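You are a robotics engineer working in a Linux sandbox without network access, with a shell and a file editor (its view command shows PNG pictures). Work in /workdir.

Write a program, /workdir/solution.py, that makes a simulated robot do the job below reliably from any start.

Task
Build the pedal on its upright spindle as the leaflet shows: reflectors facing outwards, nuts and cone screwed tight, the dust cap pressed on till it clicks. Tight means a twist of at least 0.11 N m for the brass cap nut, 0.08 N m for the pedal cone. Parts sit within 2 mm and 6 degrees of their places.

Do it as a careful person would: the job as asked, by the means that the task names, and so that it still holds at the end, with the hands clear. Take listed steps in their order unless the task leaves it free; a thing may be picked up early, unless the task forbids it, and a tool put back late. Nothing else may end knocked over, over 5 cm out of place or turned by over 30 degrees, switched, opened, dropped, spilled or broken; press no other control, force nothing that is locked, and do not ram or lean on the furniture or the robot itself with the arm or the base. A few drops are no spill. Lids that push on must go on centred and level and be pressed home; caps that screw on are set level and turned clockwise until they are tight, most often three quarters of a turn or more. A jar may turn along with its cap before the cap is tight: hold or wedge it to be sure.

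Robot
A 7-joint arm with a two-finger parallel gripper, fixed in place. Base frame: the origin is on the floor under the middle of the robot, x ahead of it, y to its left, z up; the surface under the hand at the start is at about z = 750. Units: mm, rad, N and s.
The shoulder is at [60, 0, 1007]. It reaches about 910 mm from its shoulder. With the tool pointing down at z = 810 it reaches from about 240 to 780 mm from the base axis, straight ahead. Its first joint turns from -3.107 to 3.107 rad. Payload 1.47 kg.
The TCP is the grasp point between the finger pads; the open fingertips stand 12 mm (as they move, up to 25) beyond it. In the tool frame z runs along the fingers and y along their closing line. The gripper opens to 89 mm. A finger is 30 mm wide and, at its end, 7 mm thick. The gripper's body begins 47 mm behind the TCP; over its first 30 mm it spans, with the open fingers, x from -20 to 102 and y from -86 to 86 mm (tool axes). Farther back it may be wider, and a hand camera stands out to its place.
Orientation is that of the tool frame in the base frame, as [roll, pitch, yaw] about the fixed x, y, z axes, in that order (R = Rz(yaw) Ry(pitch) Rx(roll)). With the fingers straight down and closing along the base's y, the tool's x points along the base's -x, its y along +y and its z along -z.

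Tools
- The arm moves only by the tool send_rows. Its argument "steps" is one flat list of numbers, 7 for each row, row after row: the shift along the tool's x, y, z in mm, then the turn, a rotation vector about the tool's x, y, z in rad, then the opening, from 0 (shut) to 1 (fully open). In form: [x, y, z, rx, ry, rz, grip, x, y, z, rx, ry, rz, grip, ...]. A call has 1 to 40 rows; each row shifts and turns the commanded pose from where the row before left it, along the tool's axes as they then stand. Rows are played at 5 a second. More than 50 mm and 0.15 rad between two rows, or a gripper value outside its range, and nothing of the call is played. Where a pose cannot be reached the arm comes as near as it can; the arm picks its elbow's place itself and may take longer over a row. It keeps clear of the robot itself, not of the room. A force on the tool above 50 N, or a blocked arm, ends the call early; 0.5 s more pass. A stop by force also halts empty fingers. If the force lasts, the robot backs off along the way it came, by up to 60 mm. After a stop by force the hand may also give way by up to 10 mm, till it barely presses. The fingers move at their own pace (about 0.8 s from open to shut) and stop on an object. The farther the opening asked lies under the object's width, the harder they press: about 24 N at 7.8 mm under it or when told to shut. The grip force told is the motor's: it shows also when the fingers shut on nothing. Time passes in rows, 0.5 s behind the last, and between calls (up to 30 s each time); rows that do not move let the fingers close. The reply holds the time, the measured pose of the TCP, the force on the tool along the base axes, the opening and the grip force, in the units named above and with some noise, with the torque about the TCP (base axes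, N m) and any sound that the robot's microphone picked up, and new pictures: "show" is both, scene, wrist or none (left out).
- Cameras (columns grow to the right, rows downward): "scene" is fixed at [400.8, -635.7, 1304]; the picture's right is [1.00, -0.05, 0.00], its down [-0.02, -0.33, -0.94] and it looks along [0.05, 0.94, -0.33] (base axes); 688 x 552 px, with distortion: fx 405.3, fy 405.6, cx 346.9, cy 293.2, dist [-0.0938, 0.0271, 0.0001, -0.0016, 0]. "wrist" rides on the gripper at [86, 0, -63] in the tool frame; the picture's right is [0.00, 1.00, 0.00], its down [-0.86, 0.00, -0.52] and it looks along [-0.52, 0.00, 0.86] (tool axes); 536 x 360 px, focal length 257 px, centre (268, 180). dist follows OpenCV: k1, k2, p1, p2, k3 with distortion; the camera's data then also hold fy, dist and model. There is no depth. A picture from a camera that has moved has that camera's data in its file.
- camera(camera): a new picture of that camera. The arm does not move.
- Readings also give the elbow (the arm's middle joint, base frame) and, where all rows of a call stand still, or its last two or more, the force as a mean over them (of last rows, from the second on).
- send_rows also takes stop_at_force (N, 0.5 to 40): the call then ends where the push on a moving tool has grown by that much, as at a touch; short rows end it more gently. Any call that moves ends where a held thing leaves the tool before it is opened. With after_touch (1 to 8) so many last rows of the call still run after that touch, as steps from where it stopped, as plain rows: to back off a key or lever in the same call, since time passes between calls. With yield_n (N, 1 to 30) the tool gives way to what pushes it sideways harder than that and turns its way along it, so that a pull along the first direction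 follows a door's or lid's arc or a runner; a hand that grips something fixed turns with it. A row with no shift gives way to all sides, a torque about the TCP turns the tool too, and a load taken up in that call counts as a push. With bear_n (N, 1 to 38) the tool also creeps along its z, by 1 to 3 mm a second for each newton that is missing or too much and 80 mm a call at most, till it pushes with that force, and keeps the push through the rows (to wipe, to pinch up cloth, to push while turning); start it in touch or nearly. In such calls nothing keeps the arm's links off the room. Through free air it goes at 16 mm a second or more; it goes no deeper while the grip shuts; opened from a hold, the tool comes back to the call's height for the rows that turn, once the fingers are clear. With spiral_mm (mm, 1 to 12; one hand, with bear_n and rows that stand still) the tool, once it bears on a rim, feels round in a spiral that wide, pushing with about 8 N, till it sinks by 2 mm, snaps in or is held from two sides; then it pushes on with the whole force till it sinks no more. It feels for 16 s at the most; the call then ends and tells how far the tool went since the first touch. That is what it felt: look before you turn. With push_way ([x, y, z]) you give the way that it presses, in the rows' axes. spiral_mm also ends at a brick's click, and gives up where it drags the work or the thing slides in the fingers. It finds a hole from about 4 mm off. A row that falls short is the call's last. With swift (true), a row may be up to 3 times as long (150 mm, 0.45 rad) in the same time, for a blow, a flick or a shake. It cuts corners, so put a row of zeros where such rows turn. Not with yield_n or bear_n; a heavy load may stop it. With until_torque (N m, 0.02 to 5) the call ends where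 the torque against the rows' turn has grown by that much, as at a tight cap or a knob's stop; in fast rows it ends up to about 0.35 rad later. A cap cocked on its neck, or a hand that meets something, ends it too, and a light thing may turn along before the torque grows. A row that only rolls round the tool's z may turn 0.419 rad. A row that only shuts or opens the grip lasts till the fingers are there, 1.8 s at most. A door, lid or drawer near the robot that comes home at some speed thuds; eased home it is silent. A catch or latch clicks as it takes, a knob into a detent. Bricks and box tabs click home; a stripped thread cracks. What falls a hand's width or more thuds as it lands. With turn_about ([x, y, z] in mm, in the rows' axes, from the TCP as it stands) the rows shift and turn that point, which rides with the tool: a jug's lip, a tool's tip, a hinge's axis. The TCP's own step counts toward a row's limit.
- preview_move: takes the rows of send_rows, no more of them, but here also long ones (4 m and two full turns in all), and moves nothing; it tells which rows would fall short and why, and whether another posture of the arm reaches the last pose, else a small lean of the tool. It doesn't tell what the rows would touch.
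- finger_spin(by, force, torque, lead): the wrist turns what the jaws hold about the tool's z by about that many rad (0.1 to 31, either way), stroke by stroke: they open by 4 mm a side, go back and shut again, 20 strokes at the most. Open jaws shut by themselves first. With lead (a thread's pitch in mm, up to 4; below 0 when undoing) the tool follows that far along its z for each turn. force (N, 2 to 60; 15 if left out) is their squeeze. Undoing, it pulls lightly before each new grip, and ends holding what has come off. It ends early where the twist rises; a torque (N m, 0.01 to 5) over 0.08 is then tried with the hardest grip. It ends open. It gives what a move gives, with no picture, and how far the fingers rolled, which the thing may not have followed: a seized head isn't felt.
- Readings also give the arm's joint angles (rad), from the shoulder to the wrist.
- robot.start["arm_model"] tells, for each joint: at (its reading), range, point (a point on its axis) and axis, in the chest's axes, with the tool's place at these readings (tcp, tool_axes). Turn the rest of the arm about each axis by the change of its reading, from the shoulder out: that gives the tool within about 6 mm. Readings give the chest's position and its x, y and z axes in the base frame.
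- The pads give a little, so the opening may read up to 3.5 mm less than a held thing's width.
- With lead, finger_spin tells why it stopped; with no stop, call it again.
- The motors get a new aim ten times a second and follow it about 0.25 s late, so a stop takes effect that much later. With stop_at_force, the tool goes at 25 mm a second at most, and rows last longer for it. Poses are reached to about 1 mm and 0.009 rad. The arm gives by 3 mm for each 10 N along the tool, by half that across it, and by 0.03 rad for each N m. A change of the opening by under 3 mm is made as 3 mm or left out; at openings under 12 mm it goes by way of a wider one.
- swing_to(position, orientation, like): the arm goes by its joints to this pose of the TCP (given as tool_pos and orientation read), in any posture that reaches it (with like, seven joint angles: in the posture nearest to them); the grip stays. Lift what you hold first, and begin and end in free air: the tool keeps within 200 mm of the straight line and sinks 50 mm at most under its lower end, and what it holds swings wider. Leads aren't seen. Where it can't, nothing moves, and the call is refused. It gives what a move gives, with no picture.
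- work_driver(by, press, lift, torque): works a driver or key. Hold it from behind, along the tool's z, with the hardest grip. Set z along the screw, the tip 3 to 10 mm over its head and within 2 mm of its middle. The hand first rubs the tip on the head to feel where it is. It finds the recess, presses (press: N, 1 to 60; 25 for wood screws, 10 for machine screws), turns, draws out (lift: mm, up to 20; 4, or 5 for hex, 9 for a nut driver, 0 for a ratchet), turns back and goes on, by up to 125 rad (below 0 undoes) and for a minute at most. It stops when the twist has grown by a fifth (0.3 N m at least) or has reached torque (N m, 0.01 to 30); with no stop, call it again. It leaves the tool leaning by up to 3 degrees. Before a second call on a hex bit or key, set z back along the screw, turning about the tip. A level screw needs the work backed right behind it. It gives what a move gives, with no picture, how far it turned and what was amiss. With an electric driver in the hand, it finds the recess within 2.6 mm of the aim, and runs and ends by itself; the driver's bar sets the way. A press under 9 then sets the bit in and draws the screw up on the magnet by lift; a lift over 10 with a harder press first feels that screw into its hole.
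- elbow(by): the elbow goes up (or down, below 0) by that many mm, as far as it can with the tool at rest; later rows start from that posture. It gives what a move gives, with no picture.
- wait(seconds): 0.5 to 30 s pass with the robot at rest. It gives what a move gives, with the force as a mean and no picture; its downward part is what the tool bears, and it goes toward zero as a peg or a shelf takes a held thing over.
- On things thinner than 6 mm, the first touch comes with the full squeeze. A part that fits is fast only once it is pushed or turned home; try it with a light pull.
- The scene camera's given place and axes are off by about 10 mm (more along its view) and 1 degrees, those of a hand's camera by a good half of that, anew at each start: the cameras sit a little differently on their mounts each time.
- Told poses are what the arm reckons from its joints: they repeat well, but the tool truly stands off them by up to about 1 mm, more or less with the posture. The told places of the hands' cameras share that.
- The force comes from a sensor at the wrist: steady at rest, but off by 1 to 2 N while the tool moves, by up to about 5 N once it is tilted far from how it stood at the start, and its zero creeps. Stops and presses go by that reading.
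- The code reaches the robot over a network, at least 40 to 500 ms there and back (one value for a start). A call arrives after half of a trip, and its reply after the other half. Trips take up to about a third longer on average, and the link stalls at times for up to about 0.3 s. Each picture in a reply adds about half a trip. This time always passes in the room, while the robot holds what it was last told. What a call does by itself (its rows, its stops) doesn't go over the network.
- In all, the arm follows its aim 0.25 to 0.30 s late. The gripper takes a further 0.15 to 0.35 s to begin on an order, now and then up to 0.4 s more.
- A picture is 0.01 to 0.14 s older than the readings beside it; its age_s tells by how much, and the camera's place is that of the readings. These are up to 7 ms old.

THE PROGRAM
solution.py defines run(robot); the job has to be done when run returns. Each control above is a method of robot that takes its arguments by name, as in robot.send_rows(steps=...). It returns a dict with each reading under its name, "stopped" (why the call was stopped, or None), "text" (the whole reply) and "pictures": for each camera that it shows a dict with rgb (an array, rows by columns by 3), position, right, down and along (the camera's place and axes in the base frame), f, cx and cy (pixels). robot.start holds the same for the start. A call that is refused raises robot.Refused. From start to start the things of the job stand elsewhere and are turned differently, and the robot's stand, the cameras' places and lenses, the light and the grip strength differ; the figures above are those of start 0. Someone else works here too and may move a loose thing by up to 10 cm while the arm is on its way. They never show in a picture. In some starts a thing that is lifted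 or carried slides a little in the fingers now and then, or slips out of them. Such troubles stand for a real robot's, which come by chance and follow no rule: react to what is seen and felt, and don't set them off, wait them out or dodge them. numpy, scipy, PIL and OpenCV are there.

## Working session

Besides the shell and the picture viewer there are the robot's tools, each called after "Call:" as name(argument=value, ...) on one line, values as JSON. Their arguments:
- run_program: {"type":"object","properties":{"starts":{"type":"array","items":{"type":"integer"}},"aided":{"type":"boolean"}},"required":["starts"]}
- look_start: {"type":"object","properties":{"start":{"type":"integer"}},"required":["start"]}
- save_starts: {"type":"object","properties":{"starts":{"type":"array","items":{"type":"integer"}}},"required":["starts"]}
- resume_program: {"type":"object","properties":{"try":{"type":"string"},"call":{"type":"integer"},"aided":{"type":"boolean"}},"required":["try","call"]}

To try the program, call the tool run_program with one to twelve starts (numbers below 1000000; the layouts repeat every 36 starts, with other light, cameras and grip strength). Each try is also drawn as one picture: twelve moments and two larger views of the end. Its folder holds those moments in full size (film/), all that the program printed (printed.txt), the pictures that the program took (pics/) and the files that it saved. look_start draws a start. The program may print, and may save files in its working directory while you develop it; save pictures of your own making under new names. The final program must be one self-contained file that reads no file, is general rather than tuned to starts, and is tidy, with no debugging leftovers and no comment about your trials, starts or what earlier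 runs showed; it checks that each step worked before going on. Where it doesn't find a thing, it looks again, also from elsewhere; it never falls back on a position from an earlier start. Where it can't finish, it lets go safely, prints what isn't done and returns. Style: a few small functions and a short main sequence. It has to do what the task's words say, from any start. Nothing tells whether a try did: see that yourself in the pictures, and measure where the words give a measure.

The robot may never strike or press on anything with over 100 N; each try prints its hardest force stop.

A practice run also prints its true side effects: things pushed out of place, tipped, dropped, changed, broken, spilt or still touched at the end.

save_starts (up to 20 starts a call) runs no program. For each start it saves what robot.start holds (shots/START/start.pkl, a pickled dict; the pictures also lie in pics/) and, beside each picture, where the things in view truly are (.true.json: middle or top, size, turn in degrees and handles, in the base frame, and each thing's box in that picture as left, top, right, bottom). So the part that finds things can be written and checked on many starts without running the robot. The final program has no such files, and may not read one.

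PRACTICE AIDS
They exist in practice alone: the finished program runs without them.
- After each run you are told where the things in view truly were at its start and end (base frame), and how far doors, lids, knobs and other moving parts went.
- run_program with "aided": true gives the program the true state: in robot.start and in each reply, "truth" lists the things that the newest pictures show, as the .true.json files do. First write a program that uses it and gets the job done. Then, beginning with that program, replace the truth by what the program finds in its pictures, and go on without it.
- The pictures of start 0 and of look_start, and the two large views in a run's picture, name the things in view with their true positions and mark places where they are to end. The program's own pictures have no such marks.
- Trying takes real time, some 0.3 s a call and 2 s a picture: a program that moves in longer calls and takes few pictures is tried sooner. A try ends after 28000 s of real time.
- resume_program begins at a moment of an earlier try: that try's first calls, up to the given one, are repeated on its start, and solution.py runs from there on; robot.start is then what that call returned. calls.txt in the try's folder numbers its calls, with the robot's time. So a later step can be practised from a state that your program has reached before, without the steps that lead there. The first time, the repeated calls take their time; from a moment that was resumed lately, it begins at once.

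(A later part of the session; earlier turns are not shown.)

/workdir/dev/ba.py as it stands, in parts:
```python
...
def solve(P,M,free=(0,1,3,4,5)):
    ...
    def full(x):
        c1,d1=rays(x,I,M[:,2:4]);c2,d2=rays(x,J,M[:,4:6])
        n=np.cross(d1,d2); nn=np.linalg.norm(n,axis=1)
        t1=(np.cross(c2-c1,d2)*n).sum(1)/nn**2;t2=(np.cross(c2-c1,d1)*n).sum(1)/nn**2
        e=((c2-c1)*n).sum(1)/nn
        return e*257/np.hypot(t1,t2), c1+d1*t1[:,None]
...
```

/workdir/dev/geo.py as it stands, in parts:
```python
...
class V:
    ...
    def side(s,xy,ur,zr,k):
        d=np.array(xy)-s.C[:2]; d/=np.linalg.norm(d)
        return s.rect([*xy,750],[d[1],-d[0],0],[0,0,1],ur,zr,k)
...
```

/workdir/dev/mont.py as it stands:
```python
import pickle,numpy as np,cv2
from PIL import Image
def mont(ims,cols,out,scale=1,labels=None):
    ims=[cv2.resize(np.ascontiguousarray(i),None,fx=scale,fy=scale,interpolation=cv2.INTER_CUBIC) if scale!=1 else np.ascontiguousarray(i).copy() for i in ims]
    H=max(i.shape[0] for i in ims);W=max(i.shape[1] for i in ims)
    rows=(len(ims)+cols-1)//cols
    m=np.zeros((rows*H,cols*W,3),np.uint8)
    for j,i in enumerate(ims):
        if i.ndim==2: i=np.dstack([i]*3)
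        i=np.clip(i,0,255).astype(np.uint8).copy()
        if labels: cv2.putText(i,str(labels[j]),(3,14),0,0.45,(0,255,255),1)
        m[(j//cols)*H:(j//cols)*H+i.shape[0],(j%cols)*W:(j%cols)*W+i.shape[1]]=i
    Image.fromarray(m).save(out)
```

View /workdir/pics/a.png

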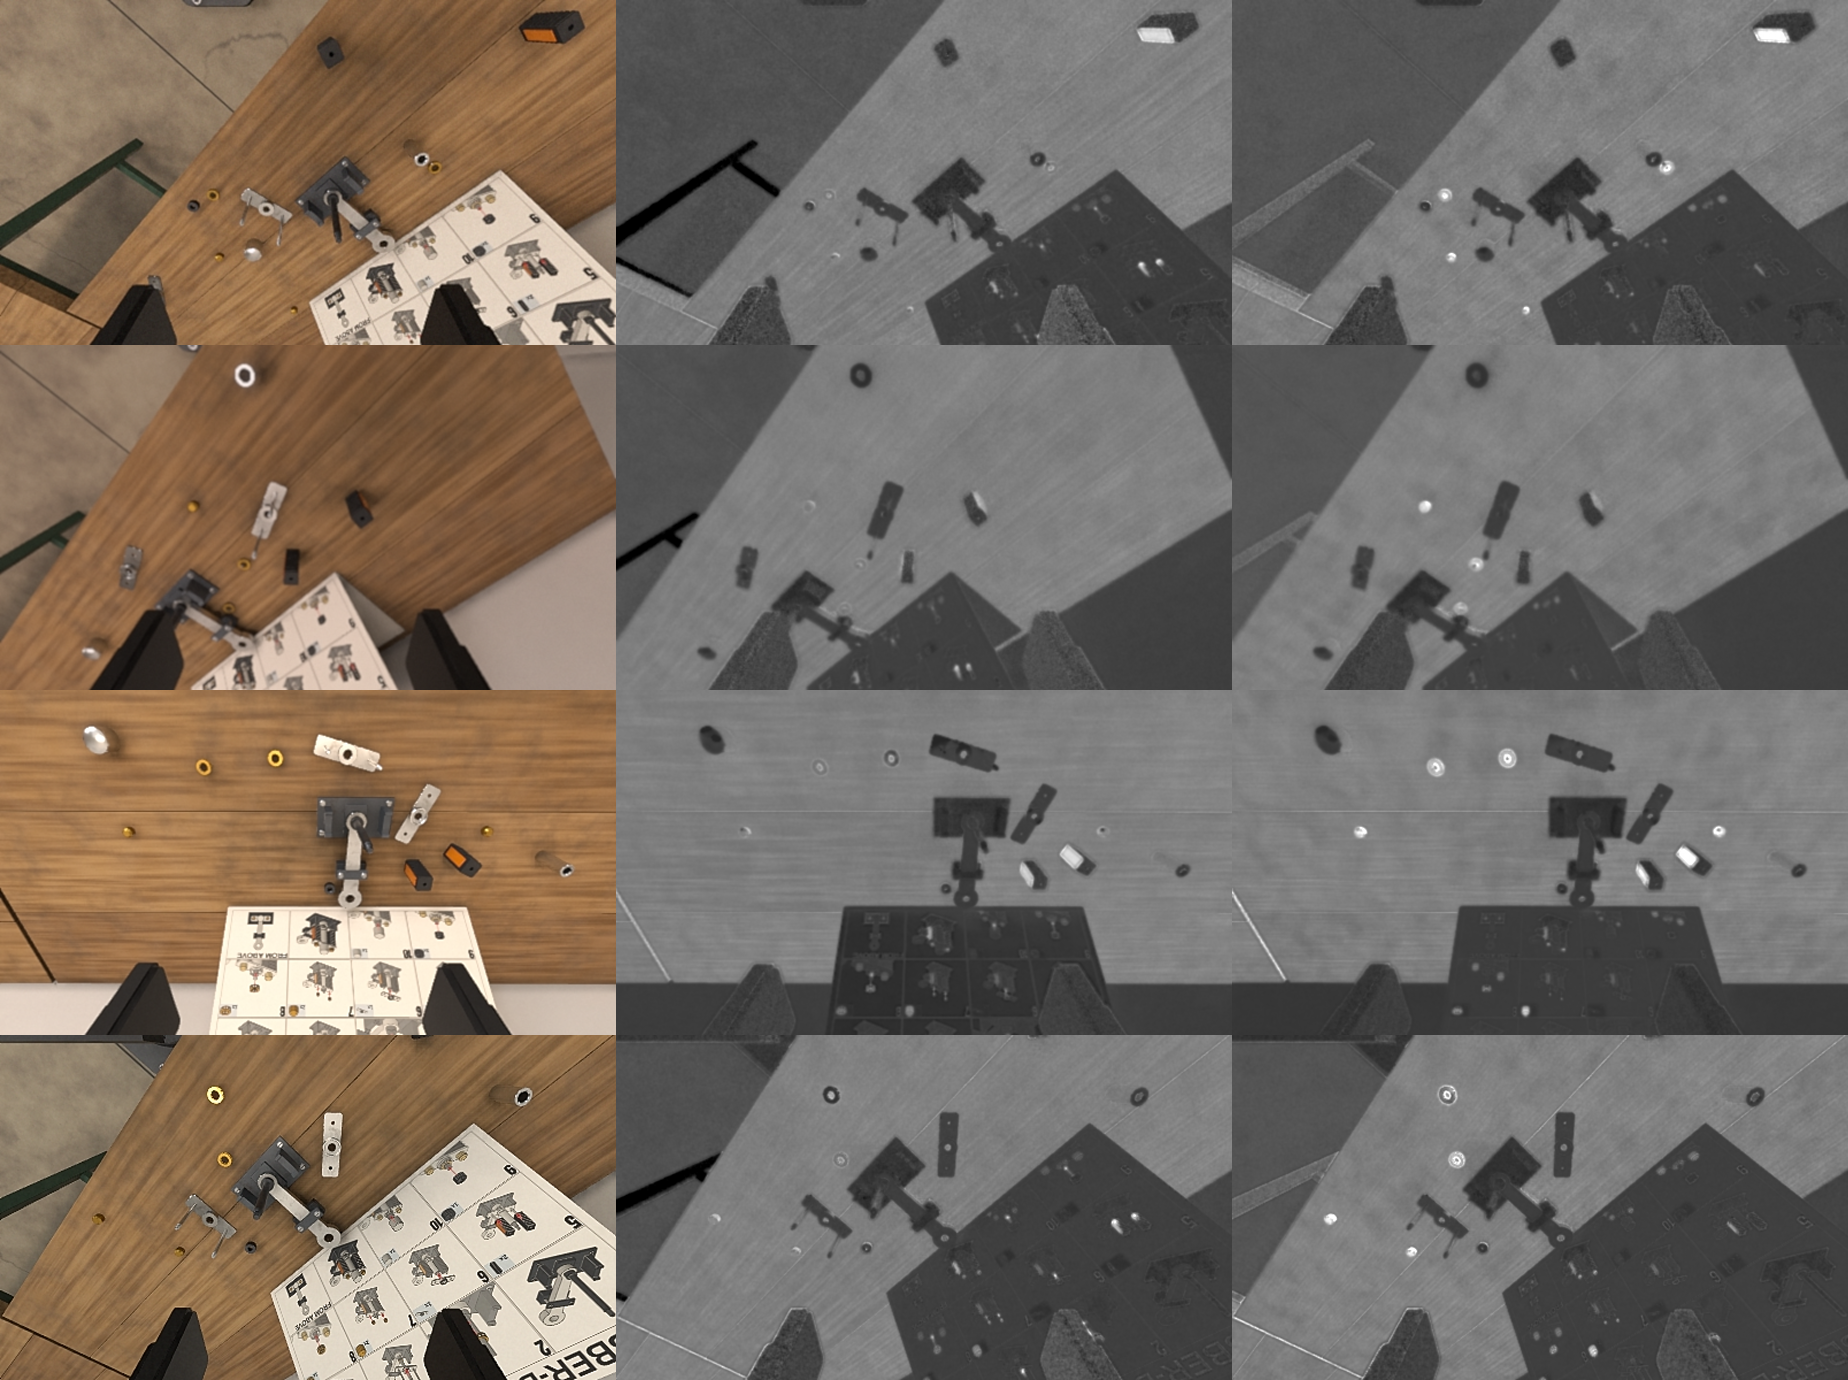

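```bash
cd /workdir; mkdir -p src; cat > src/a_geom.py <<'E'
"""Builds the rubber-block pedal on its upright spindle, guided by the wrist camera.

Lengths are in mm and angles in rad. A pose is a 4 x 4 matrix. Heights of shapes count from
their foot. The fixture's frame has its origin on the bench under the spindle, its x along the
crank toward the leaflet and its y along the pedal.
"""
import cv2
import numpy as np
from scipy.optimize import least_squares
from scipy.spatial.transform import Rotation

BENCH = 750.0


# ---------------------------------------------------------------- poses

def pose(x=0.0, y=0.0, z=0.0, yaw=0.0, pitch=0.0, roll=0.0):
    matrix = np.eye(4)
    matrix[:3, :3] = Rotation.from_euler("xyz", [roll, pitch, yaw]).as_matrix()
    matrix[:3, 3] = x, y, z
    return matrix


def tool_pose(point, yaw, lean=0.0):
    """The tool pointing down, its camera toward yaw and its fingers leaning that way."""
    return pose(*point, yaw, -lean, np.pi)


def carry(matrix, points):
    return np.asarray(points, float) @ matrix[:3, :3].T + matrix[:3, 3]


def heading(matrix):
    return np.arctan2(matrix[1, 0], matrix[0, 0])


def wrap(angle):
    return (angle + np.pi) % (2 * np.pi) - np.pi


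def ramp(value, low, high):
    return np.clip((value - low) / (high - low), 0, 1)


inverse = np.linalg.inv
norm = np.linalg.norm

E
cat > src/b_view.py <<'E'

# ---------------------------------------------------------------- pictures

class View:
    """A wrist picture. The mount (shift, turn, zoom) corrects the camera's told pose."""

    def __init__(self, reply, mount):
        picture = reply["pictures"]["wrist"]
        self.told = np.eye(4)
        axes = np.array([picture["right"], picture["down"], picture["along"]]).T
        self.told[:3, :3] = Rotation.from_matrix(axes).as_matrix()
        self.told[:3, 3] = picture["position"]
        self.lens = picture["f"], np.array([picture["cx"], picture["cy"]]) - 0.5
        self.rgb = cv2.GaussianBlur(picture["rgb"].astype(np.float32), (0, 0), 0.6)
        self.maps = materials(self.rgb)
        self.clear = np.ones(self.rgb.shape[:2], np.float32)
        self.remount(mount)

    def remount(self, mount):
        self.pose = self.told @ pose(*mount[:6])
        self.eye = self.pose[:3, 3]
        self.focus = self.lens[0] * (1 + mount[6])

    def project(self, points):
        local = (points - self.eye) @ self.pose[:3, :3]
        return local[..., :2] / np.maximum(local[..., 2:], 1.0) * self.focus + self.lens[1]

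    def hide(self, corners):
        """Marks what a convex body covers in the picture as unseen."""
        outline = cv2.convexHull(np.clip(self.project(corners), -9999, 9999).astype(np.int32))
        cv2.fillConvexPoly(self.clear, outline, 0.0)


def sample(image, pixels):
    pixels = np.clip(pixels, -9999, 9999).astype(np.float32)
    return cv2.remap(image, pixels[..., 0], pixels[..., 1], cv2.INTER_LINEAR)


def materials(rgb):
    """How much each pixel looks like each material, judged against the bench's wood."""
    red, green, blue = np.log(rgb + 6).transpose(2, 0, 1)
    warm, yellow = red - green, green - blue
    wood = (warm + yellow > 0.45) & (warm > 0.12) & (green > 3.8)
    if wood.sum() < 100:
        wood[:] = True
    warm, yellow, light = (m - np.median(m[wood]) for m in (warm, yellow, green))
    grey = ramp(-warm - yellow, 0.1, 0.3)
    dim = ramp(-light, 0.2, 0.55)
    orange = ramp(warm, 0.1, 0.25) * ramp(yellow, 0.05, 0.2)
    brass = ramp(yellow - warm, 0.08, 0.25) * (1 - orange)
    dark = np.maximum(grey * dim, ramp(-light, 0.9, 1.3))
    maps = dict(steel=grey * (1 - dim), dark=dark, brass=brass, orange=orange, grey=grey,
                rubber=np.maximum(dark, orange), hole=ramp(-light, 0.3, 0.9),
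                wood=1 - np.maximum.reduce([grey, dark, brass, orange]))
    return {name: image.astype(np.float32) for name, image in maps.items()}


def plan_of(views, material, points):
    """The views' mean of a material at these points, and where any view sees them."""
    total, weight = 0.0, 1e-9
    for view in views:
        pixels = view.project(points)
        share = sample(view.clear, pixels) * (100 / norm(points - view.eye, axis=-1)) ** 3
        total = total + share * sample(view.maps[material], pixels)
        weight = weight + share
    seen = weight > 1e-6
    return np.where(seen, total / weight, 0.3).astype(np.float32), seen


def match(views, patches, centre, span, cell, yaws):
    """Scores a pattern of material patches all over a square of the bench, at its best yaw."""
    line = np.arange(-span, span + cell / 2, cell)
    x, y = np.meshgrid(centre[0] + line, centre[1] + line)
    plans = [plan_of(views, material, np.dstack([x, y, np.full(x.shape, BENCH + z)]))[0]
             for material, z, _, _ in patches]
    best, best_yaw = np.zeros(x.shape), np.zeros(x.shape)
    for yaw in yaws:
        score = 1.0
        for plan, (_, _, size, inside) in zip(plans, patches):
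            line = np.arange(-round(size / cell), round(size / cell) + 1) * cell
            a, b = np.meshgrid(line, line)
            mask = inside(a * np.cos(yaw) + b * np.sin(yaw), b * np.cos(yaw) - a * np.sin(yaw))
            mean = cv2.filter2D(plan, -1, mask.astype(np.float32) / mask.sum())
            score = score * np.clip(mean, 0, 1)
        best_yaw[score > best] = yaw
        best = np.maximum(best, score)
    best = (best ** (1 / len(patches))).astype(np.float32)
    peaks = (best == cv2.dilate(best, np.ones((2 * round(8 / cell) + 1,) * 2))) & (best > 0.3)
    found = [(s, pose(a, b, BENCH, c)) for s, a, b, c
             in zip(best[peaks], x[peaks], y[peaks], best_yaw[peaks])]
    return sorted(found, key=lambda item: -item[0])


def ring(material, z, inner, outer, at=0.0):
    """A patch: a ring, or a pair of rings at either side."""
    return (material, z, abs(at) + outer,
            lambda x, y: abs(np.hypot(abs(x) - at, y) - (outer + inner) / 2) <= (outer - inner) / 2)


def band(material, z, half_x, half_y, width=np.inf, at=0.0):
    """A patch: a rectangle, or a band of that width along its inside."""
    def inside(x, y):
        depth = np.minimum(half_x - abs(x - at), half_y - abs(y))
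        return (depth >= 0) & (depth <= width)
    return material, z, np.hypot(half_x + abs(at), half_y), inside

E
cat > dev/t_fix.py <<'E'
import sys,pickle,json,time; sys.path.insert(0,'dev')
exec(open('src/a_geom.py').read()+open('src/b_view.py').read())
from mont import mont
FIX=[band('dark',10,26,50,14),band('steel',27,22,8,at=50),ring('steel',27,9,17,at=0),band('wood',10,42,68,7),band('wood',15,14,32,14,at=50)]
FIX[2]=('steel',27,150,lambda x,y: abs(np.hypot(x-128,y)-13)<4)
FIX[4]=('wood',15,80,lambda x,y: (abs(x-52)<12)&(abs(abs(y)-28)<9))
out={}
for i in list(range(38))+[72]:
    d=pickle.load(open(f'shots/{i}/start.pkl','rb')); v=View(d,np.zeros(7)); t=time.time()
    f=match([v],FIX,d['tool_pos'],600,4,np.radians(np.arange(0,360,6)))
    th=[t for c in ('scene','wrist') for t in json.load(open(f'shots/{i}/pics/000_{c}.true.json'))['things']]
    if not f: print(i,'none'); continue
    F=f[0][1]; loc=lambda t: carry(inverse(F),t['centre'])[:2].round()
    U=np.array([loc(t) for t in th if 'leaflet' not in t['name']])
    print(i,[round(float(s),2) for s,p in f[:3]],F[:2,3].round(),round(np.degrees(heading(F))),'parts u',U[:,0].min(),U[:,0].max(),'v',U[:,1].min(),U[:,1].max(),[(loc(t),t['yaw']+90) for t in th if 'leaflet' in t['name']][:1],round(time.time()-t,1))
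E
python3 dev/t_fix.py
```

```text
0 [0.87, 0.62, 0.61] [510. 319.] 48 parts u -149.0 143.0 v -399.0 330.0 [] 1.4
1 [0.79, 0.68, 0.68] [613.  72.] 42 parts u -143.0 69.0 v -215.0 333.0 [] 1.4
2 [0.75, 0.73, 0.64] [545. 219.] 42 parts u -37.0 105.0 v -348.0 258.0 [] 1.3
3 [0.68, 0.59, 0.58] [979. 260.] 108 parts u -187.0 553.0 v 248.0 567.0 [] 1.3
4 [0.84, 0.67, 0.61] [476. 356.] 48 parts u -127.0 64.0 v -308.0 164.0 [] 1.3
5 [0.85, 0.61, 0.58] [540. 147.] 48 parts u -133.0 95.0 v -299.0 376.0 [] 1.3
6 [0.84, 0.69, 0.68] [441. -84.] 0 parts u -104.0 118.0 v -340.0 310.0 [(array([253.,   4.]), 0.0)] 1.3
7 [0.87, 0.64, 0.59] [368. 316.] 48 parts u -117.0 114.0 v -364.0 356.0 [(array([254.,  18.]), 42.0)] 1.3
8 [0.83, 0.6, 0.59] [331. 370.] 42 parts u -148.0 111.0 v -378.0 293.0 [(array([234.,  49.]), 46.0)] 1.3
9 [0.71, 0.68, 0.67] [440. 323.] 42 parts u -130.0 118.0 v -367.0 319.0 [] 1.3
10 [0.84, 0.7, 0.7] [388. 356.] 42 parts u -117.0 140.0 v -377.0 254.0 [] 1.3
11 [0.83, 0.67, 0.66] [ 382. -377.] 0 parts u -120.0 201.0 v -318.0 406.0 [] 1.3
12 [0.84, 0.66, 0.63] [ 438. -226.] 0 parts u -117.0 89.0 v -283.0 397.0 [(array([255.,  75.]), -1.0)] 1.3
13 [0.86, 0.66, 0.65] [401. 282.] 48 parts u -134.0 93.0 v -376.0 406.0 [] 1.4
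14 [0.75, 0.72, 0.67] [389. 300.] 42 parts u -118.0 164.0 v -367.0 291.0 [] 1.3
15 [0.82, 0.64, 0.62] [474. 432.] 42 parts u -136.0 193.0 v -220.0 311.0 [] 1.3
16 [0.72, 0.71, 0.64] [724.   4.] 132 parts u -77.0 183.0 v 247.0 915.0 [(array([-207.,  578.]), -45.0)] 1.3
17 [0.68, 0.64, 0.63] [ 535. -130.] 0 parts u -83.0 232.0 v -300.0 280.0 [] 1.3
18 [0.74, 0.67, 0.64] [534. 297.] 42 parts u -143.0 102.0 v -248.0 242.0 [] 1.3
19 [0.87, 0.62, 0.6] [409. 367.] 48 parts u -141.0 39.0 v -284.0 349.0 [] 1.3
20 [0.83, 0.72, 0.7] [480. 227.] 0 parts u -119.0 76.0 v -296.0 418.0 [] 1.3
21 [0.86, 0.63, 0.62] [441. 312.] 48 parts u -128.0 175.0 v -289.0 232.0 [] 1.3
22 [0.8, 0.69, 0.67] [441. 401.] 48 parts u -93.0 74.0 v -369.0 318.0 [] 1.3
23 [0.86, 0.64, 0.63] [500. 260.] 42 parts u -119.0 111.0 v -227.0 291.0 [(array([242.,  25.]), 43.0)] 1.3
24 [0.86, 0.66, 0.63] [475. 291.] 42 parts u -110.0 163.0 v -361.0 281.0 [] 1.4
25 [0.84, 0.72, 0.63] [446. 326.] 48 parts u -165.0 85.0 v -385.0 368.0 [] 1.4
26 [0.82, 0.69, 0.69] [458. 268.] 48 parts u -109.0 104.0 v -275.0 374.0 [] 1.4
27 [0.81, 0.7, 0.69] [403. 296.] 48 parts u -85.0 142.0 v -255.0 344.0 [] 1.3
28 [0.79, 0.7, 0.69] [627. -84.] 0 parts u -96.0 126.0 v -360.0 260.0 [] 1.4
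29 [0.89, 0.63, 0.6] [502. 189.] 42 parts u -134.0 126.0 v -293.0 341.0 [(array([255.,   5.]), 45.0)] 1.4
30 [0.74, 0.73, 0.69] [483. 761.] 132 parts u -526.0 54.0 v 121.0 477.0 [] 1.4
31 [0.91, 0.62, 0.61] [394. 358.] 42 parts u -122.0 209.0 v -389.0 222.0 [(array([248.,  35.]), 45.0)] 1.4
32 [0.83, 0.66, 0.66] [438. 408.] 42 parts u -167.0 85.0 v -177.0 333.0 [(array([243., -19.]), 46.0)] 1.4
33 [0.86, 0.64, 0.62] [470. 294.] 42 parts u -148.0 92.0 v -343.0 219.0 [(array([243.,  13.]), 43.0)] 1.4
34 [0.82, 0.66, 0.66] [455. 282.] 42 parts u -128.0 80.0 v -340.0 304.0 [] 1.3
35 [0.86, 0.67, 0.66] [547. 278.] 42 parts u -133.0 103.0 v -432.0 420.0 [] 1.3
36 [0.84, 0.74, 0.65] [499. 311.] 48 parts u -136.0 106.0 v -401.0 328.0 [] 1.4
37 [0.73, 0.61, 0.6] [601.  65.] 42 parts u -130.0 103.0 v -242.0 330.0 [] 1.4
72 [0.81, 0.66, 0.63] [506. 320.] 42 parts u -152.0 171.0 v -410.0 328.0 [] 1.4
```

```bash
cd /workdir; cat > src/c_edges.py <<'E'

# ---------------------------------------------------------------- fitting edges
# A shape is an array of edge points: x, y, z, outward x, outward y, sort, shade. Shade is 1
# where the inside is the brighter side, -1 where it is the darker, 0 where that varies.

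ALWAYS, FAR_SIDE, UPRIGHT = 0, 1, 2


def rim(radius, z, shade=0, at=(0, 0), sort=ALWAYS):
    turn = np.linspace(0, 2 * np.pi, max(16, round(5 * radius)), endpoint=False)
    return np.array([[at[0] + radius * c, at[1] + radius * s, z, c, s, sort, shade]
                     for c, s in zip(np.cos(turn), np.sin(turn))])


def edge(start, end, z, shade=0, sort=ALWAYS):
    """A straight edge with the inside on its left."""
    along = np.subtract(end, start)
    out = along[1] / norm(along), -along[0] / norm(along)
    return np.array([[*point, z, *out, sort, shade]
                     for point in np.linspace(start, end, round(norm(along) / 1.5))])


def post(radius, low, high, shade=0, at=(0, 0)):
    """The two outlines of an upright cylinder."""
    return np.array([[*at, z, side * radius, 0, UPRIGHT, shade]
                     for z in np.arange(low, high, 1.5) for side in (-1, 1)])


def both_ends(*shapes):
    """The shapes together with their copies after half a turn."""
    shape = np.vstack(shapes)
    return np.vstack([shape, shape * [-1, -1, 1, -1, -1, 1, 1]])


def outline(view, shape, place):
    """Where a placed shape's edge points fall in a view, their normals, and which show."""
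    points, out, sort = shape[:, :3].copy(), shape[:, 3:5].copy(), shape[:, 5]
    to_eye = carry(inverse(place), view.eye)[:2] - points[:, :2]
    distance = norm(to_eye, axis=1, keepdims=True)
    to_eye /= distance
    along = np.c_[-out[:, 1], out[:, 0], np.zeros(len(out))]
    up = sort == UPRIGHT
    radius = out[up, :1]
    slant = np.minimum(abs(radius) / distance[up], 1)
    out[up] = (np.sign(radius) * np.sqrt(1 - slant ** 2) * to_eye[up, ::-1] * [-1, 1]
               + slant * to_eye[up])
    points[up, :2] += out[up] * abs(radius)
    along[up] = 0, 0, 1
    pixels, ahead, outside = (view.project(carry(place, points + 0.2 * shift))
                              for shift in (0, along, np.c_[out, np.zeros(len(out))]))
    normal = (ahead - pixels)[:, ::-1] * [-1, 1]
    normal *= np.sign(((outside - pixels) * normal).sum(1, keepdims=True))
    normal /= norm(normal, axis=1, keepdims=True) + 1e-9
    shows = (sort != FAR_SIDE) | ((out * to_eye).sum(1) < 0)
    return pixels, normal, shows & (sample(view.clear, pixels[None])[0] > 0.99)


def contrast(view, pixels, normal, shade, offsets):
    """The strength of an edge across each point, at these offsets along its normal."""
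    spots = pixels[:, None] + offsets[None, :, None] * normal[:, None]
    step = sample(view.tone, spots - 0.5 * normal[:, None]) - sample(
        view.tone, spots + 0.5 * normal[:, None])
    return norm(step, axis=2) * (step.sum(2) * shade[:, None] >= 0)


def snap(view, shape, place, reach):
    """Finds the picture's edge within reach of each edge point of the shape."""
    pixels, normal, shows = outline(view, shape, place)
    offsets = np.arange(-reach, reach + 0.1, 0.25)
    strength = contrast(view, pixels, normal, shape[:, 6], offsets)
    peak = np.zeros(strength.shape, bool)
    peak[:, 1:-1] = (strength[:, 1:-1] >= strength[:, :-2]) & (strength[:, 1:-1] > strength[:, 2:])
    best = np.argmax(peak * strength * np.exp(-0.7 * (offsets / reach) ** 2), axis=1)
    rows = np.arange(len(best))
    weight = ramp(strength[rows, best], 0.04, 0.2) * peak[rows, best] * shows
    near = np.maximum(strength - 0.7 * strength[rows, best, None], 0)
    near *= abs(offsets - offsets[best, None]) <= 1
    offset = (near * offsets).sum(1) / (near.sum(1) + 1e-9)
    return pixels + offset[:, None] * normal, normal, weight, shows


def fit(views, shape, place, start, spread, reaches=(4, 2.5, 1.5, 1.5)):
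    """Tunes the values behind place(values, view) till the shape lies on the pictures' edges.

    Spread tells how far each value is expected to be off. Returns the values, and the share of
    the edge points that agree with them.
    """
    start, spread = np.array(start, float), np.array(spread, float)
    scaled = np.zeros(len(start))

    def misfit(scaled):
        values = start + scaled * spread
        return np.concatenate([
            ((outline(view, shape, place(values, view))[0] - found) * normal).sum(1)
            for view, (found, normal, _, _) in zip(views, marks)])

    for reach in reaches:
        marks = [snap(view, shape, place(start + scaled * spread, view), reach) for view in views]
        weight = np.concatenate([mark[2] for mark in marks])
        error = misfit(scaled)
        slope = np.array([(misfit(scaled + 1e-3 * unit) - error) / 1e-3
                          for unit in np.eye(len(start))]).T
        change = np.zeros(len(start))
        for _ in range(8):
            trust = weight / (1 + ((error + slope @ change) / (0.25 * reach)) ** 2)
            change = -np.linalg.solve(slope.T * trust @ slope + np.eye(len(start)),
                                      slope.T @ (trust * error) + scaled)
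        scaled = scaled + change
    agree = (weight > 0.3) & (abs(misfit(scaled)) < 0.7)
    return start + scaled * spread, agree.sum() / max(sum(mark[3].sum() for mark in marks), 12)

E
sed -i 's/        self.maps = materials(self.rgb)/        self.tone = np.log(self.rgb + 25)\n        self.maps = materials(self.rgb)/' src/b_view.py
cat > dev/lib.py <<'E'
import sys,pickle,json,time,glob
sys.path.insert(0,'/workdir/dev')
exec(''.join(open(f).read() for f in sorted(glob.glob('/workdir/src/[a-y]_*.py'))))
from mont import mont
np.set_printoptions(precision=3,suppress=True,linewidth=170)
def draw(view,shape,place,k=4,pad=12,gamma=0.7,box=None):
    px,n,sh=outline(view,shape,place)
    ok=(px[:,0]>0)&(px[:,0]<536)&(px[:,1]>0)&(px[:,1]<360)
    if box is None:
        if not ok.any(): return np.zeros((10,10,3),np.uint8)
        lo=np.maximum(px[ok].min(0)-pad,0).astype(int); hi=np.minimum(px[ok].max(0)+pad,[536,360]).astype(int)
    else: lo=np.array(box[:2]);hi=np.array(box[2:])
    im=np.clip(255*(view.rgb[lo[1]:hi[1],lo[0]:hi[0]]/255)**gamma,0,255).astype(np.uint8)
    im=cv2.resize(im,None,fx=k,fy=k,interpolation=cv2.INTER_CUBIC)
    for p,s in zip(px,sh):
        q=((p-lo+0.5)*k-0.5)*16
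        if s: cv2.circle(im,(int(q[0]),int(q[1])),14,(0,255,0),-1,cv2.LINE_AA,4)
    return im
Rt=np.array([[0,1,0],[-0.8558,0,-0.5174],[-0.5174,0,0.8558]])
def from_ba(x):
    e=Rotation.from_rotvec(x[3:6]).as_euler('xyz'); return np.r_[Rt@x[:3],e[::-1],x[6]]
def fitdims(views,make,d0,place,x0,sp,dsp,reaches=(4,2.5,1.5,1.5,1.2)):
    d0=np.array(d0,float);x=np.r_[x0,d0];n=len(x0); s0=x.copy(); sp=np.r_[sp,dsp]
    for reach in reaches:
        marks=[snap(v,make(x[n:]),place(x[:n],v),reach) for v in views]; w=np.concatenate([m[2] for m in marks])
        def f(y): return np.r_[w*np.concatenate([((outline(v,make(y[n:]),place(y[:n],v))[0]-m[0])*m[1]).sum(1) for v,m in zip(views,marks)]),0.3*(y-s0)/sp]
        o=least_squares(f,x,loss='cauchy',f_scale=0.25*reach,x_scale=sp,max_nfev=12); x=o.x
    e=o.fun[:len(w)][w>0.5]
    return x[:n],x[n:],np.median(abs(e)),np.mean(abs(e)<0.7)
def line(a,b,z,n,shade=0,sort=0):
    al=np.subtract(b,a); out=al[1]/norm(al),-al[0]/norm(al)
    return np.array([[*p,z,*out,sort,shade] for p in np.linspace(a,b,n)])
def circ(r,z,n,shade=0,at=(0,0),sort=0):
    t=np.linspace(0,2*np.pi,n,endpoint=False)
    return np.array([[at[0]+r*c,at[1]+r*s,z,c,s,sort,shade] for c,s in zip(np.cos(t),np.sin(t))])
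E
cat > dev/dims1.py <<'E'
exec(open('dev/lib.py').read())
L=pickle.load(open('runs/007_start6/log.pkl','rb'))+pickle.load(open('runs/008_start6/log.pkl','rb'))
m0=from_ba(np.array([-4.1478,2.373,2.5823,0.0079,0.0002,-0.0038,0.0033])); print(m0)
V=[View(r,m0) for t,r in L]
for v in V: v.clear[232:,:160]=0; v.clear[232:,370:]=0
FV=[v for v,(t,r) in zip(V,L) if t=='fix']
def make(d):
    bx,by,bz,cz,eu,eR,er,w0,w1,sr,tr,tz,su,sv,sz,cu,cv,czz=d
    return np.vstack([both_ends(line((bx,-by+3),(bx,by-3),bz,50,-1,1),line((bx-3,by),(-bx+3,by),bz,30,-1,1)),
      circ(eR,cz,80,0,(eu,0))[abs(np.linspace(0,360,80,endpoint=False)-180)>45],circ(er,cz,36,-1,(eu,0)),line((35,-w0),(70,-w1),cz,24),line((70,w1),(35,w0),cz,24),
      post(sr,75,119,-1),circ(tr,tz,24,-1,sort=1),
      *[circ(3.9,sz,16,1,(a*su,b*sv)) for a in(-1,1) for b in (-1,1)],*[circ(4.3,czz,16,1,(cu,b*cv)) for b in (-1,1)]])
d0=[30,55,5,27,128,19,7.3,10.3,11,5.1,3.7,132.5,22,48,6,84,18,32]
def place(x,v): return pose(x[0],x[1],750,x[2])
x,d,e,q=fitdims(FV,make,d0,place,[440.1,-79.5,0],[2,2,.02],[1]*len(d0)); print(x,dict(zip('bx,by,bz,cz,eu,eR,er,w0,w1,sr,tr,tz,su,sv,sz,cu,cv,czz'.split(','),d.round(2).tolist())),e,q)
def place(x,v): v.remount(x[3:]); return pose(x[0],x[1],750,x[2])
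x,d,e,q=fitdims(FV,make,d,place,np.r_[x,m0],[2,2,.02,2,2,2,.01,.01,.01,.003],[1]*len(d0),(2,1.5,1.2)); print(x,dict(zip('bx,by,bz,cz,eu,eR,er,w0,w1,sr,tr,tz,su,sv,sz,cu,cv,czz'.split(','),d.round(2).tolist())),e,q)
mont([draw(FV[i],make(d),place(x,FV[i]),2.6) for i in (3,9)],2,'pics/a.png')
E
python3 dev/dims1.py
```

```text
[ 2.373  2.214  4.356 -0.004  0.     0.008  0.003]
[440.36  -79.56    0.004] {'bx': 29.96, 'by': 56.55, 'bz': 4.78, 'cz': 25.72, 'eu': 128.18, 'eR': 19.39, 'er': 7.33, 'w0': 10.29, 'w1': 11.2, 'sr': 5.08, 'tr': 3.67, 'tz': 132.61, 'su': 22.09, 'sv': 48.03, 'sz': 7.47, 'cu': 83.27, 'cv': 18.19, 'czz': 30.37} 0.21087447229232545 0.9508234217749314
[440.368 -79.521   0.002   2.326   2.672   3.762  -0.002  -0.      0.009   0.007] {'bx': 29.93, 'by': 56.46, 'bz': 5.03, 'cz': 26.08, 'eu': 127.87, 'eR': 19.35, 'er': 7.31, 'w0': 10.26, 'w1': 11.19, 'sr': 5.08, 'tr': 3.75, 'tz': 132.84, 'su': 22.03, 'sv': 47.92, 'sz': 7.83, 'cu': 83.08, 'cv': 18.14, 'czz': 30.72} 0.2069666451948275 0.9528366370471634
```

View /workdir/pics/a.png

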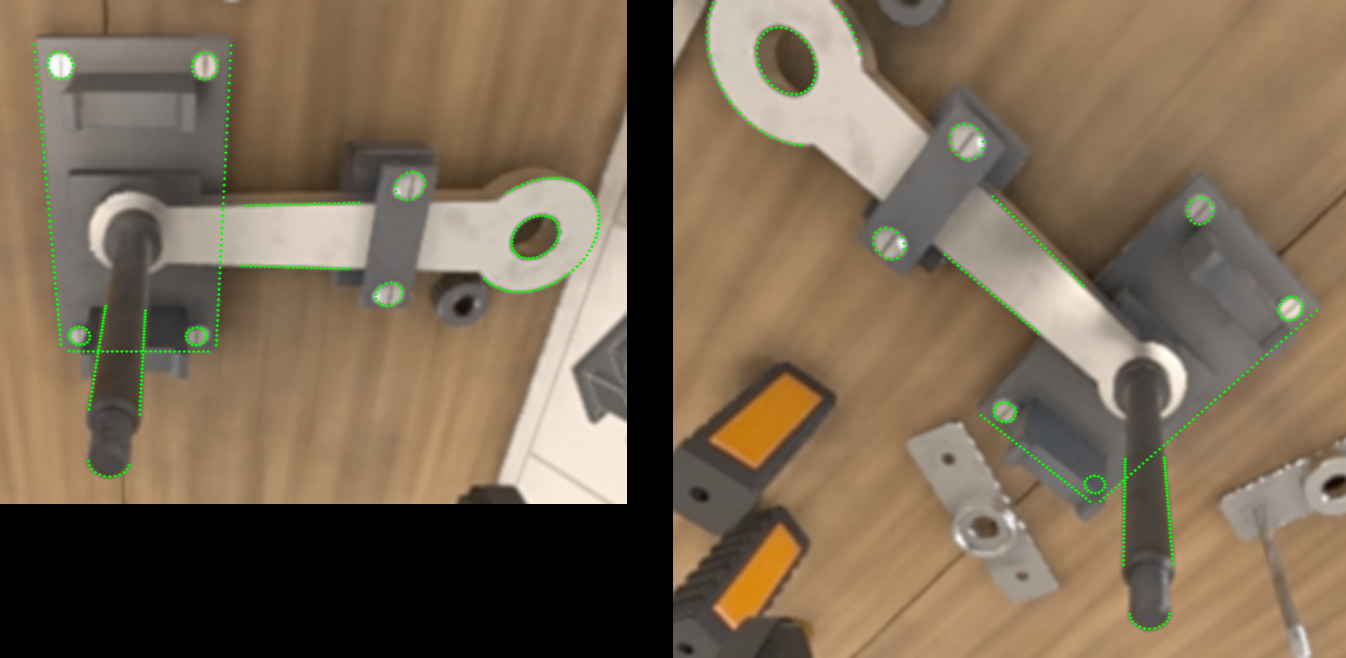

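```bash
cd /workdir; cat > dev/dims2.py <<'E'
exec(open('dev/lib.py').read())
L=pickle.load(open('runs/007_start6/log.pkl','rb'))+pickle.load(open('runs/008_start6/log.pkl','rb'))
m0=np.array([2.326,2.672,3.762,-0.0021,-0.0003,0.009,0.007])
V=[View(r,m0) for t,r in L]
for v in V: v.clear[232:,:160]=0; v.clear[232:,370:]=0
FV=[v for v,(t,r) in zip(V,L) if t=='fix']
def fx():
    return np.vstack([both_ends(line((30,-53),(30,53),5,50,-1,1),line((27,56.5),(-27,56.5),5,30,-1,1)),
      circ(19.35,26,80,0,(128,0))[abs(np.linspace(0,360,80,endpoint=False)-180)>45],circ(7.3,26,36,-1,(128,0)),line((35,-10.26),(70,-11.2),26,24),line((70,11.2),(35,10.26),26,24),
      post(5.08,75,119,-1),circ(3.75,132.8,24,-1,sort=1),
      *[circ(3.9,7.8,16,1,(a*22,b*48)) for a in(-1,1) for b in (-1,1)],*[circ(4.3,30.7,16,1,(83.1,b*18.1)) for b in (-1,1)]])
def place(x,v): v.remount(x[3:]); return pose(x[0],x[1],750,x[2])
x,q=fit(FV,fx(),place,np.r_[440.3,-79.5,0,m0],[2,2,.02,2,2,2,.01,.01,.01,.01],(2,1.5,1.2)); np.set_printoptions(precision=4); print(x,q); np.set_printoptions(precision=2)
for v in V: v.remount(x[3:])
def place(x,v): return pose(x[0],x[1],750,x[2])
ims=[]
def go(name,idx,make,d0,x0,show,k=5):
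    x,d,e,q=fitdims([V[i] for i in idx],make,d0,place,x0,[2,2,.03],[1]*len(d0),(3,2.5,1.5,1.5,1.2)); print(name,x,d,round(e,2),round(q,2))
    for i in show: ims.append(draw(V[i],make(d),place(x,V[i]),k))
go('cage',[24,25,34],lambda d:np.vstack([circ(d[0],d[2],48),circ(d[1],d[2],30,-1)]),[9.6,5.75,6.8],[370.4,-292.6,0],[24])
go('barrel',[18,19],lambda d:np.vstack([circ(d[0],d[2],48),circ(d[1],d[2]-1,30,-1)]),[9.5,5.7,57],[502.5,227,0],[18])
go('nut',[26,27,35],lambda d:np.vstack([circ(d[0],d[1],24),np.array([[0,0,z,s*d[2],0,2,0] for z in range(1,9) for s in(-1,1)]),circ(d[3],d[4],30,sort=1)]),[4.7,13,7.3,7.4,8.7],[462,-424,0],[26,35])
go('cap',[28,29,36],lambda d:np.vstack([circ(d[0],d[1],64)]),[14.6,28],[337.5,-415.5,0],[28],4)
go('block',[14,15,16,17],lambda d:np.vstack([circ(d[0],d[1],16,-1),both_ends(line((d[2],-8),(d[2],8),d[1],12),line((8,d[3]),(-8,d[3]),d[1],12))]),[2.7,66,11,11],[495,82,np.radians(-115)],[14],4)
go('cone',[3,5,9,11,13,1],lambda d:np.vstack([circ(d[0],d[1],40,-1),circ(d[2],d[1],20,-1)]),[9,11,3.7],[559.3,-112.8,0],[11,5],8)
def pl(d): return np.vstack([both_ends(line((d[0],-8),(d[0],8),d[2],10),line((40,d[1]),(16,d[1]),d[2],16),line((-16,d[1]),(-40,d[1]),d[2],16),circ(d[3],d[2],16,-1,(d[4],0))),circ(d[5],d[6],28,-1),circ(d[7],d[8],40,sort=1)])
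go('plate',[20,21,1,5,7,14,15],pl,[44,12,3,2.6,31,5.7,8,12.3,12],[436,13,np.radians(156.5)],[20],3)
def fr(d): return np.vstack([both_ends(line((d[0],-8),(d[0],8),d[2],10),line((40,d[1]),(16,d[1]),d[2],16),line((-16,d[1]),(-40,d[1]),d[2],16),np.array([[d[4],0,z,s*d[3],0,2,0] for z in range(10,70,3) for s in(-1,1)]),circ(d[8],d[9],12,0,(d[4],0),1)),circ(d[5],d[6],28,-1),circ(d[7],d[6],40)])
go('frame',[22,23,3,5,7,9,11,13],fr,[44,12,3,2.3,31,5.7,9,12.3,1.5,82.5],[353,-97,np.radians(-105)],[23],3)
ims.append(draw(V[11],fr([44,12,3,2.3,31,5.7,9,12.3,1.5,82.5])[:0:1000],pose(),7,box=(420,70,480,120)))
mont(ims,4,'pics/a.png')
E
python3 dev/dims2.py
```

```text
[440.3634 -79.5207   0.0023   2.3376   2.58     3.8789  -0.0021  -0.0001   0.0089   0.0062] 0.6424073802899399
cage [ 370.37 -292.39    0.  ] [9.56 5.76 7.04] 0.23 0.97
barrel [502.24 226.82  -0.  ] [ 9.52  5.49 56.82] 0.27 0.95
nut [ 461.99 -423.25   -0.  ] [ 4.75 13.12  7.27  7.11 10.65] 0.16 0.97
cap [ 337.45 -415.44    0.  ] [14.7  27.88] 0.21 0.96
block [494.98  81.72  -2.01] [ 2.6  65.89 10.96 11.07] 0.19 1.0
cone [ 559.03 -112.15    0.  ] [ 9.49 10.17  3.85] 0.23 0.88
plate [436.41  13.28   2.73] [44.26 12.36  3.58  2.16 31.01  5.29  8.84 12.4  12.23] 0.17 1.0
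frame [353.67 -96.91  -1.84] [44.29 12.3   3.33  2.35 30.98  5.27 12.23 12.65  1.78 82.74] 0.19 0.96Traceback (most recent call last):
  File "/workdir/dev/dims2.py", line 30, in <module>
    ims.append(draw(V[11],fr([44,12,3,2.3,31,5.7,9,12.3,1.5,82.5])[:0:1000],pose(),7,box=(420,70,480,120)))
               ~~~~^^^^^^^^^^^^^^^^^^^^^^^^^^^^^^^^^^^^^^^^^^^^^^^^^^^^^^^^^^^^^^^^^^^^^^^^^^^^^^^^^^^^^^^
  File "<string>", line 7, in draw
  File "<string>", line 209, in outline
  File "<string>", line 84, in sample
cv2.error: OpenCV(4.12.0) /io/opencv/modules/imgproc/src/imgwarp.cpp:1703: error: (-215:Assertion failed) !_map1.empty() in function 'remap'
```

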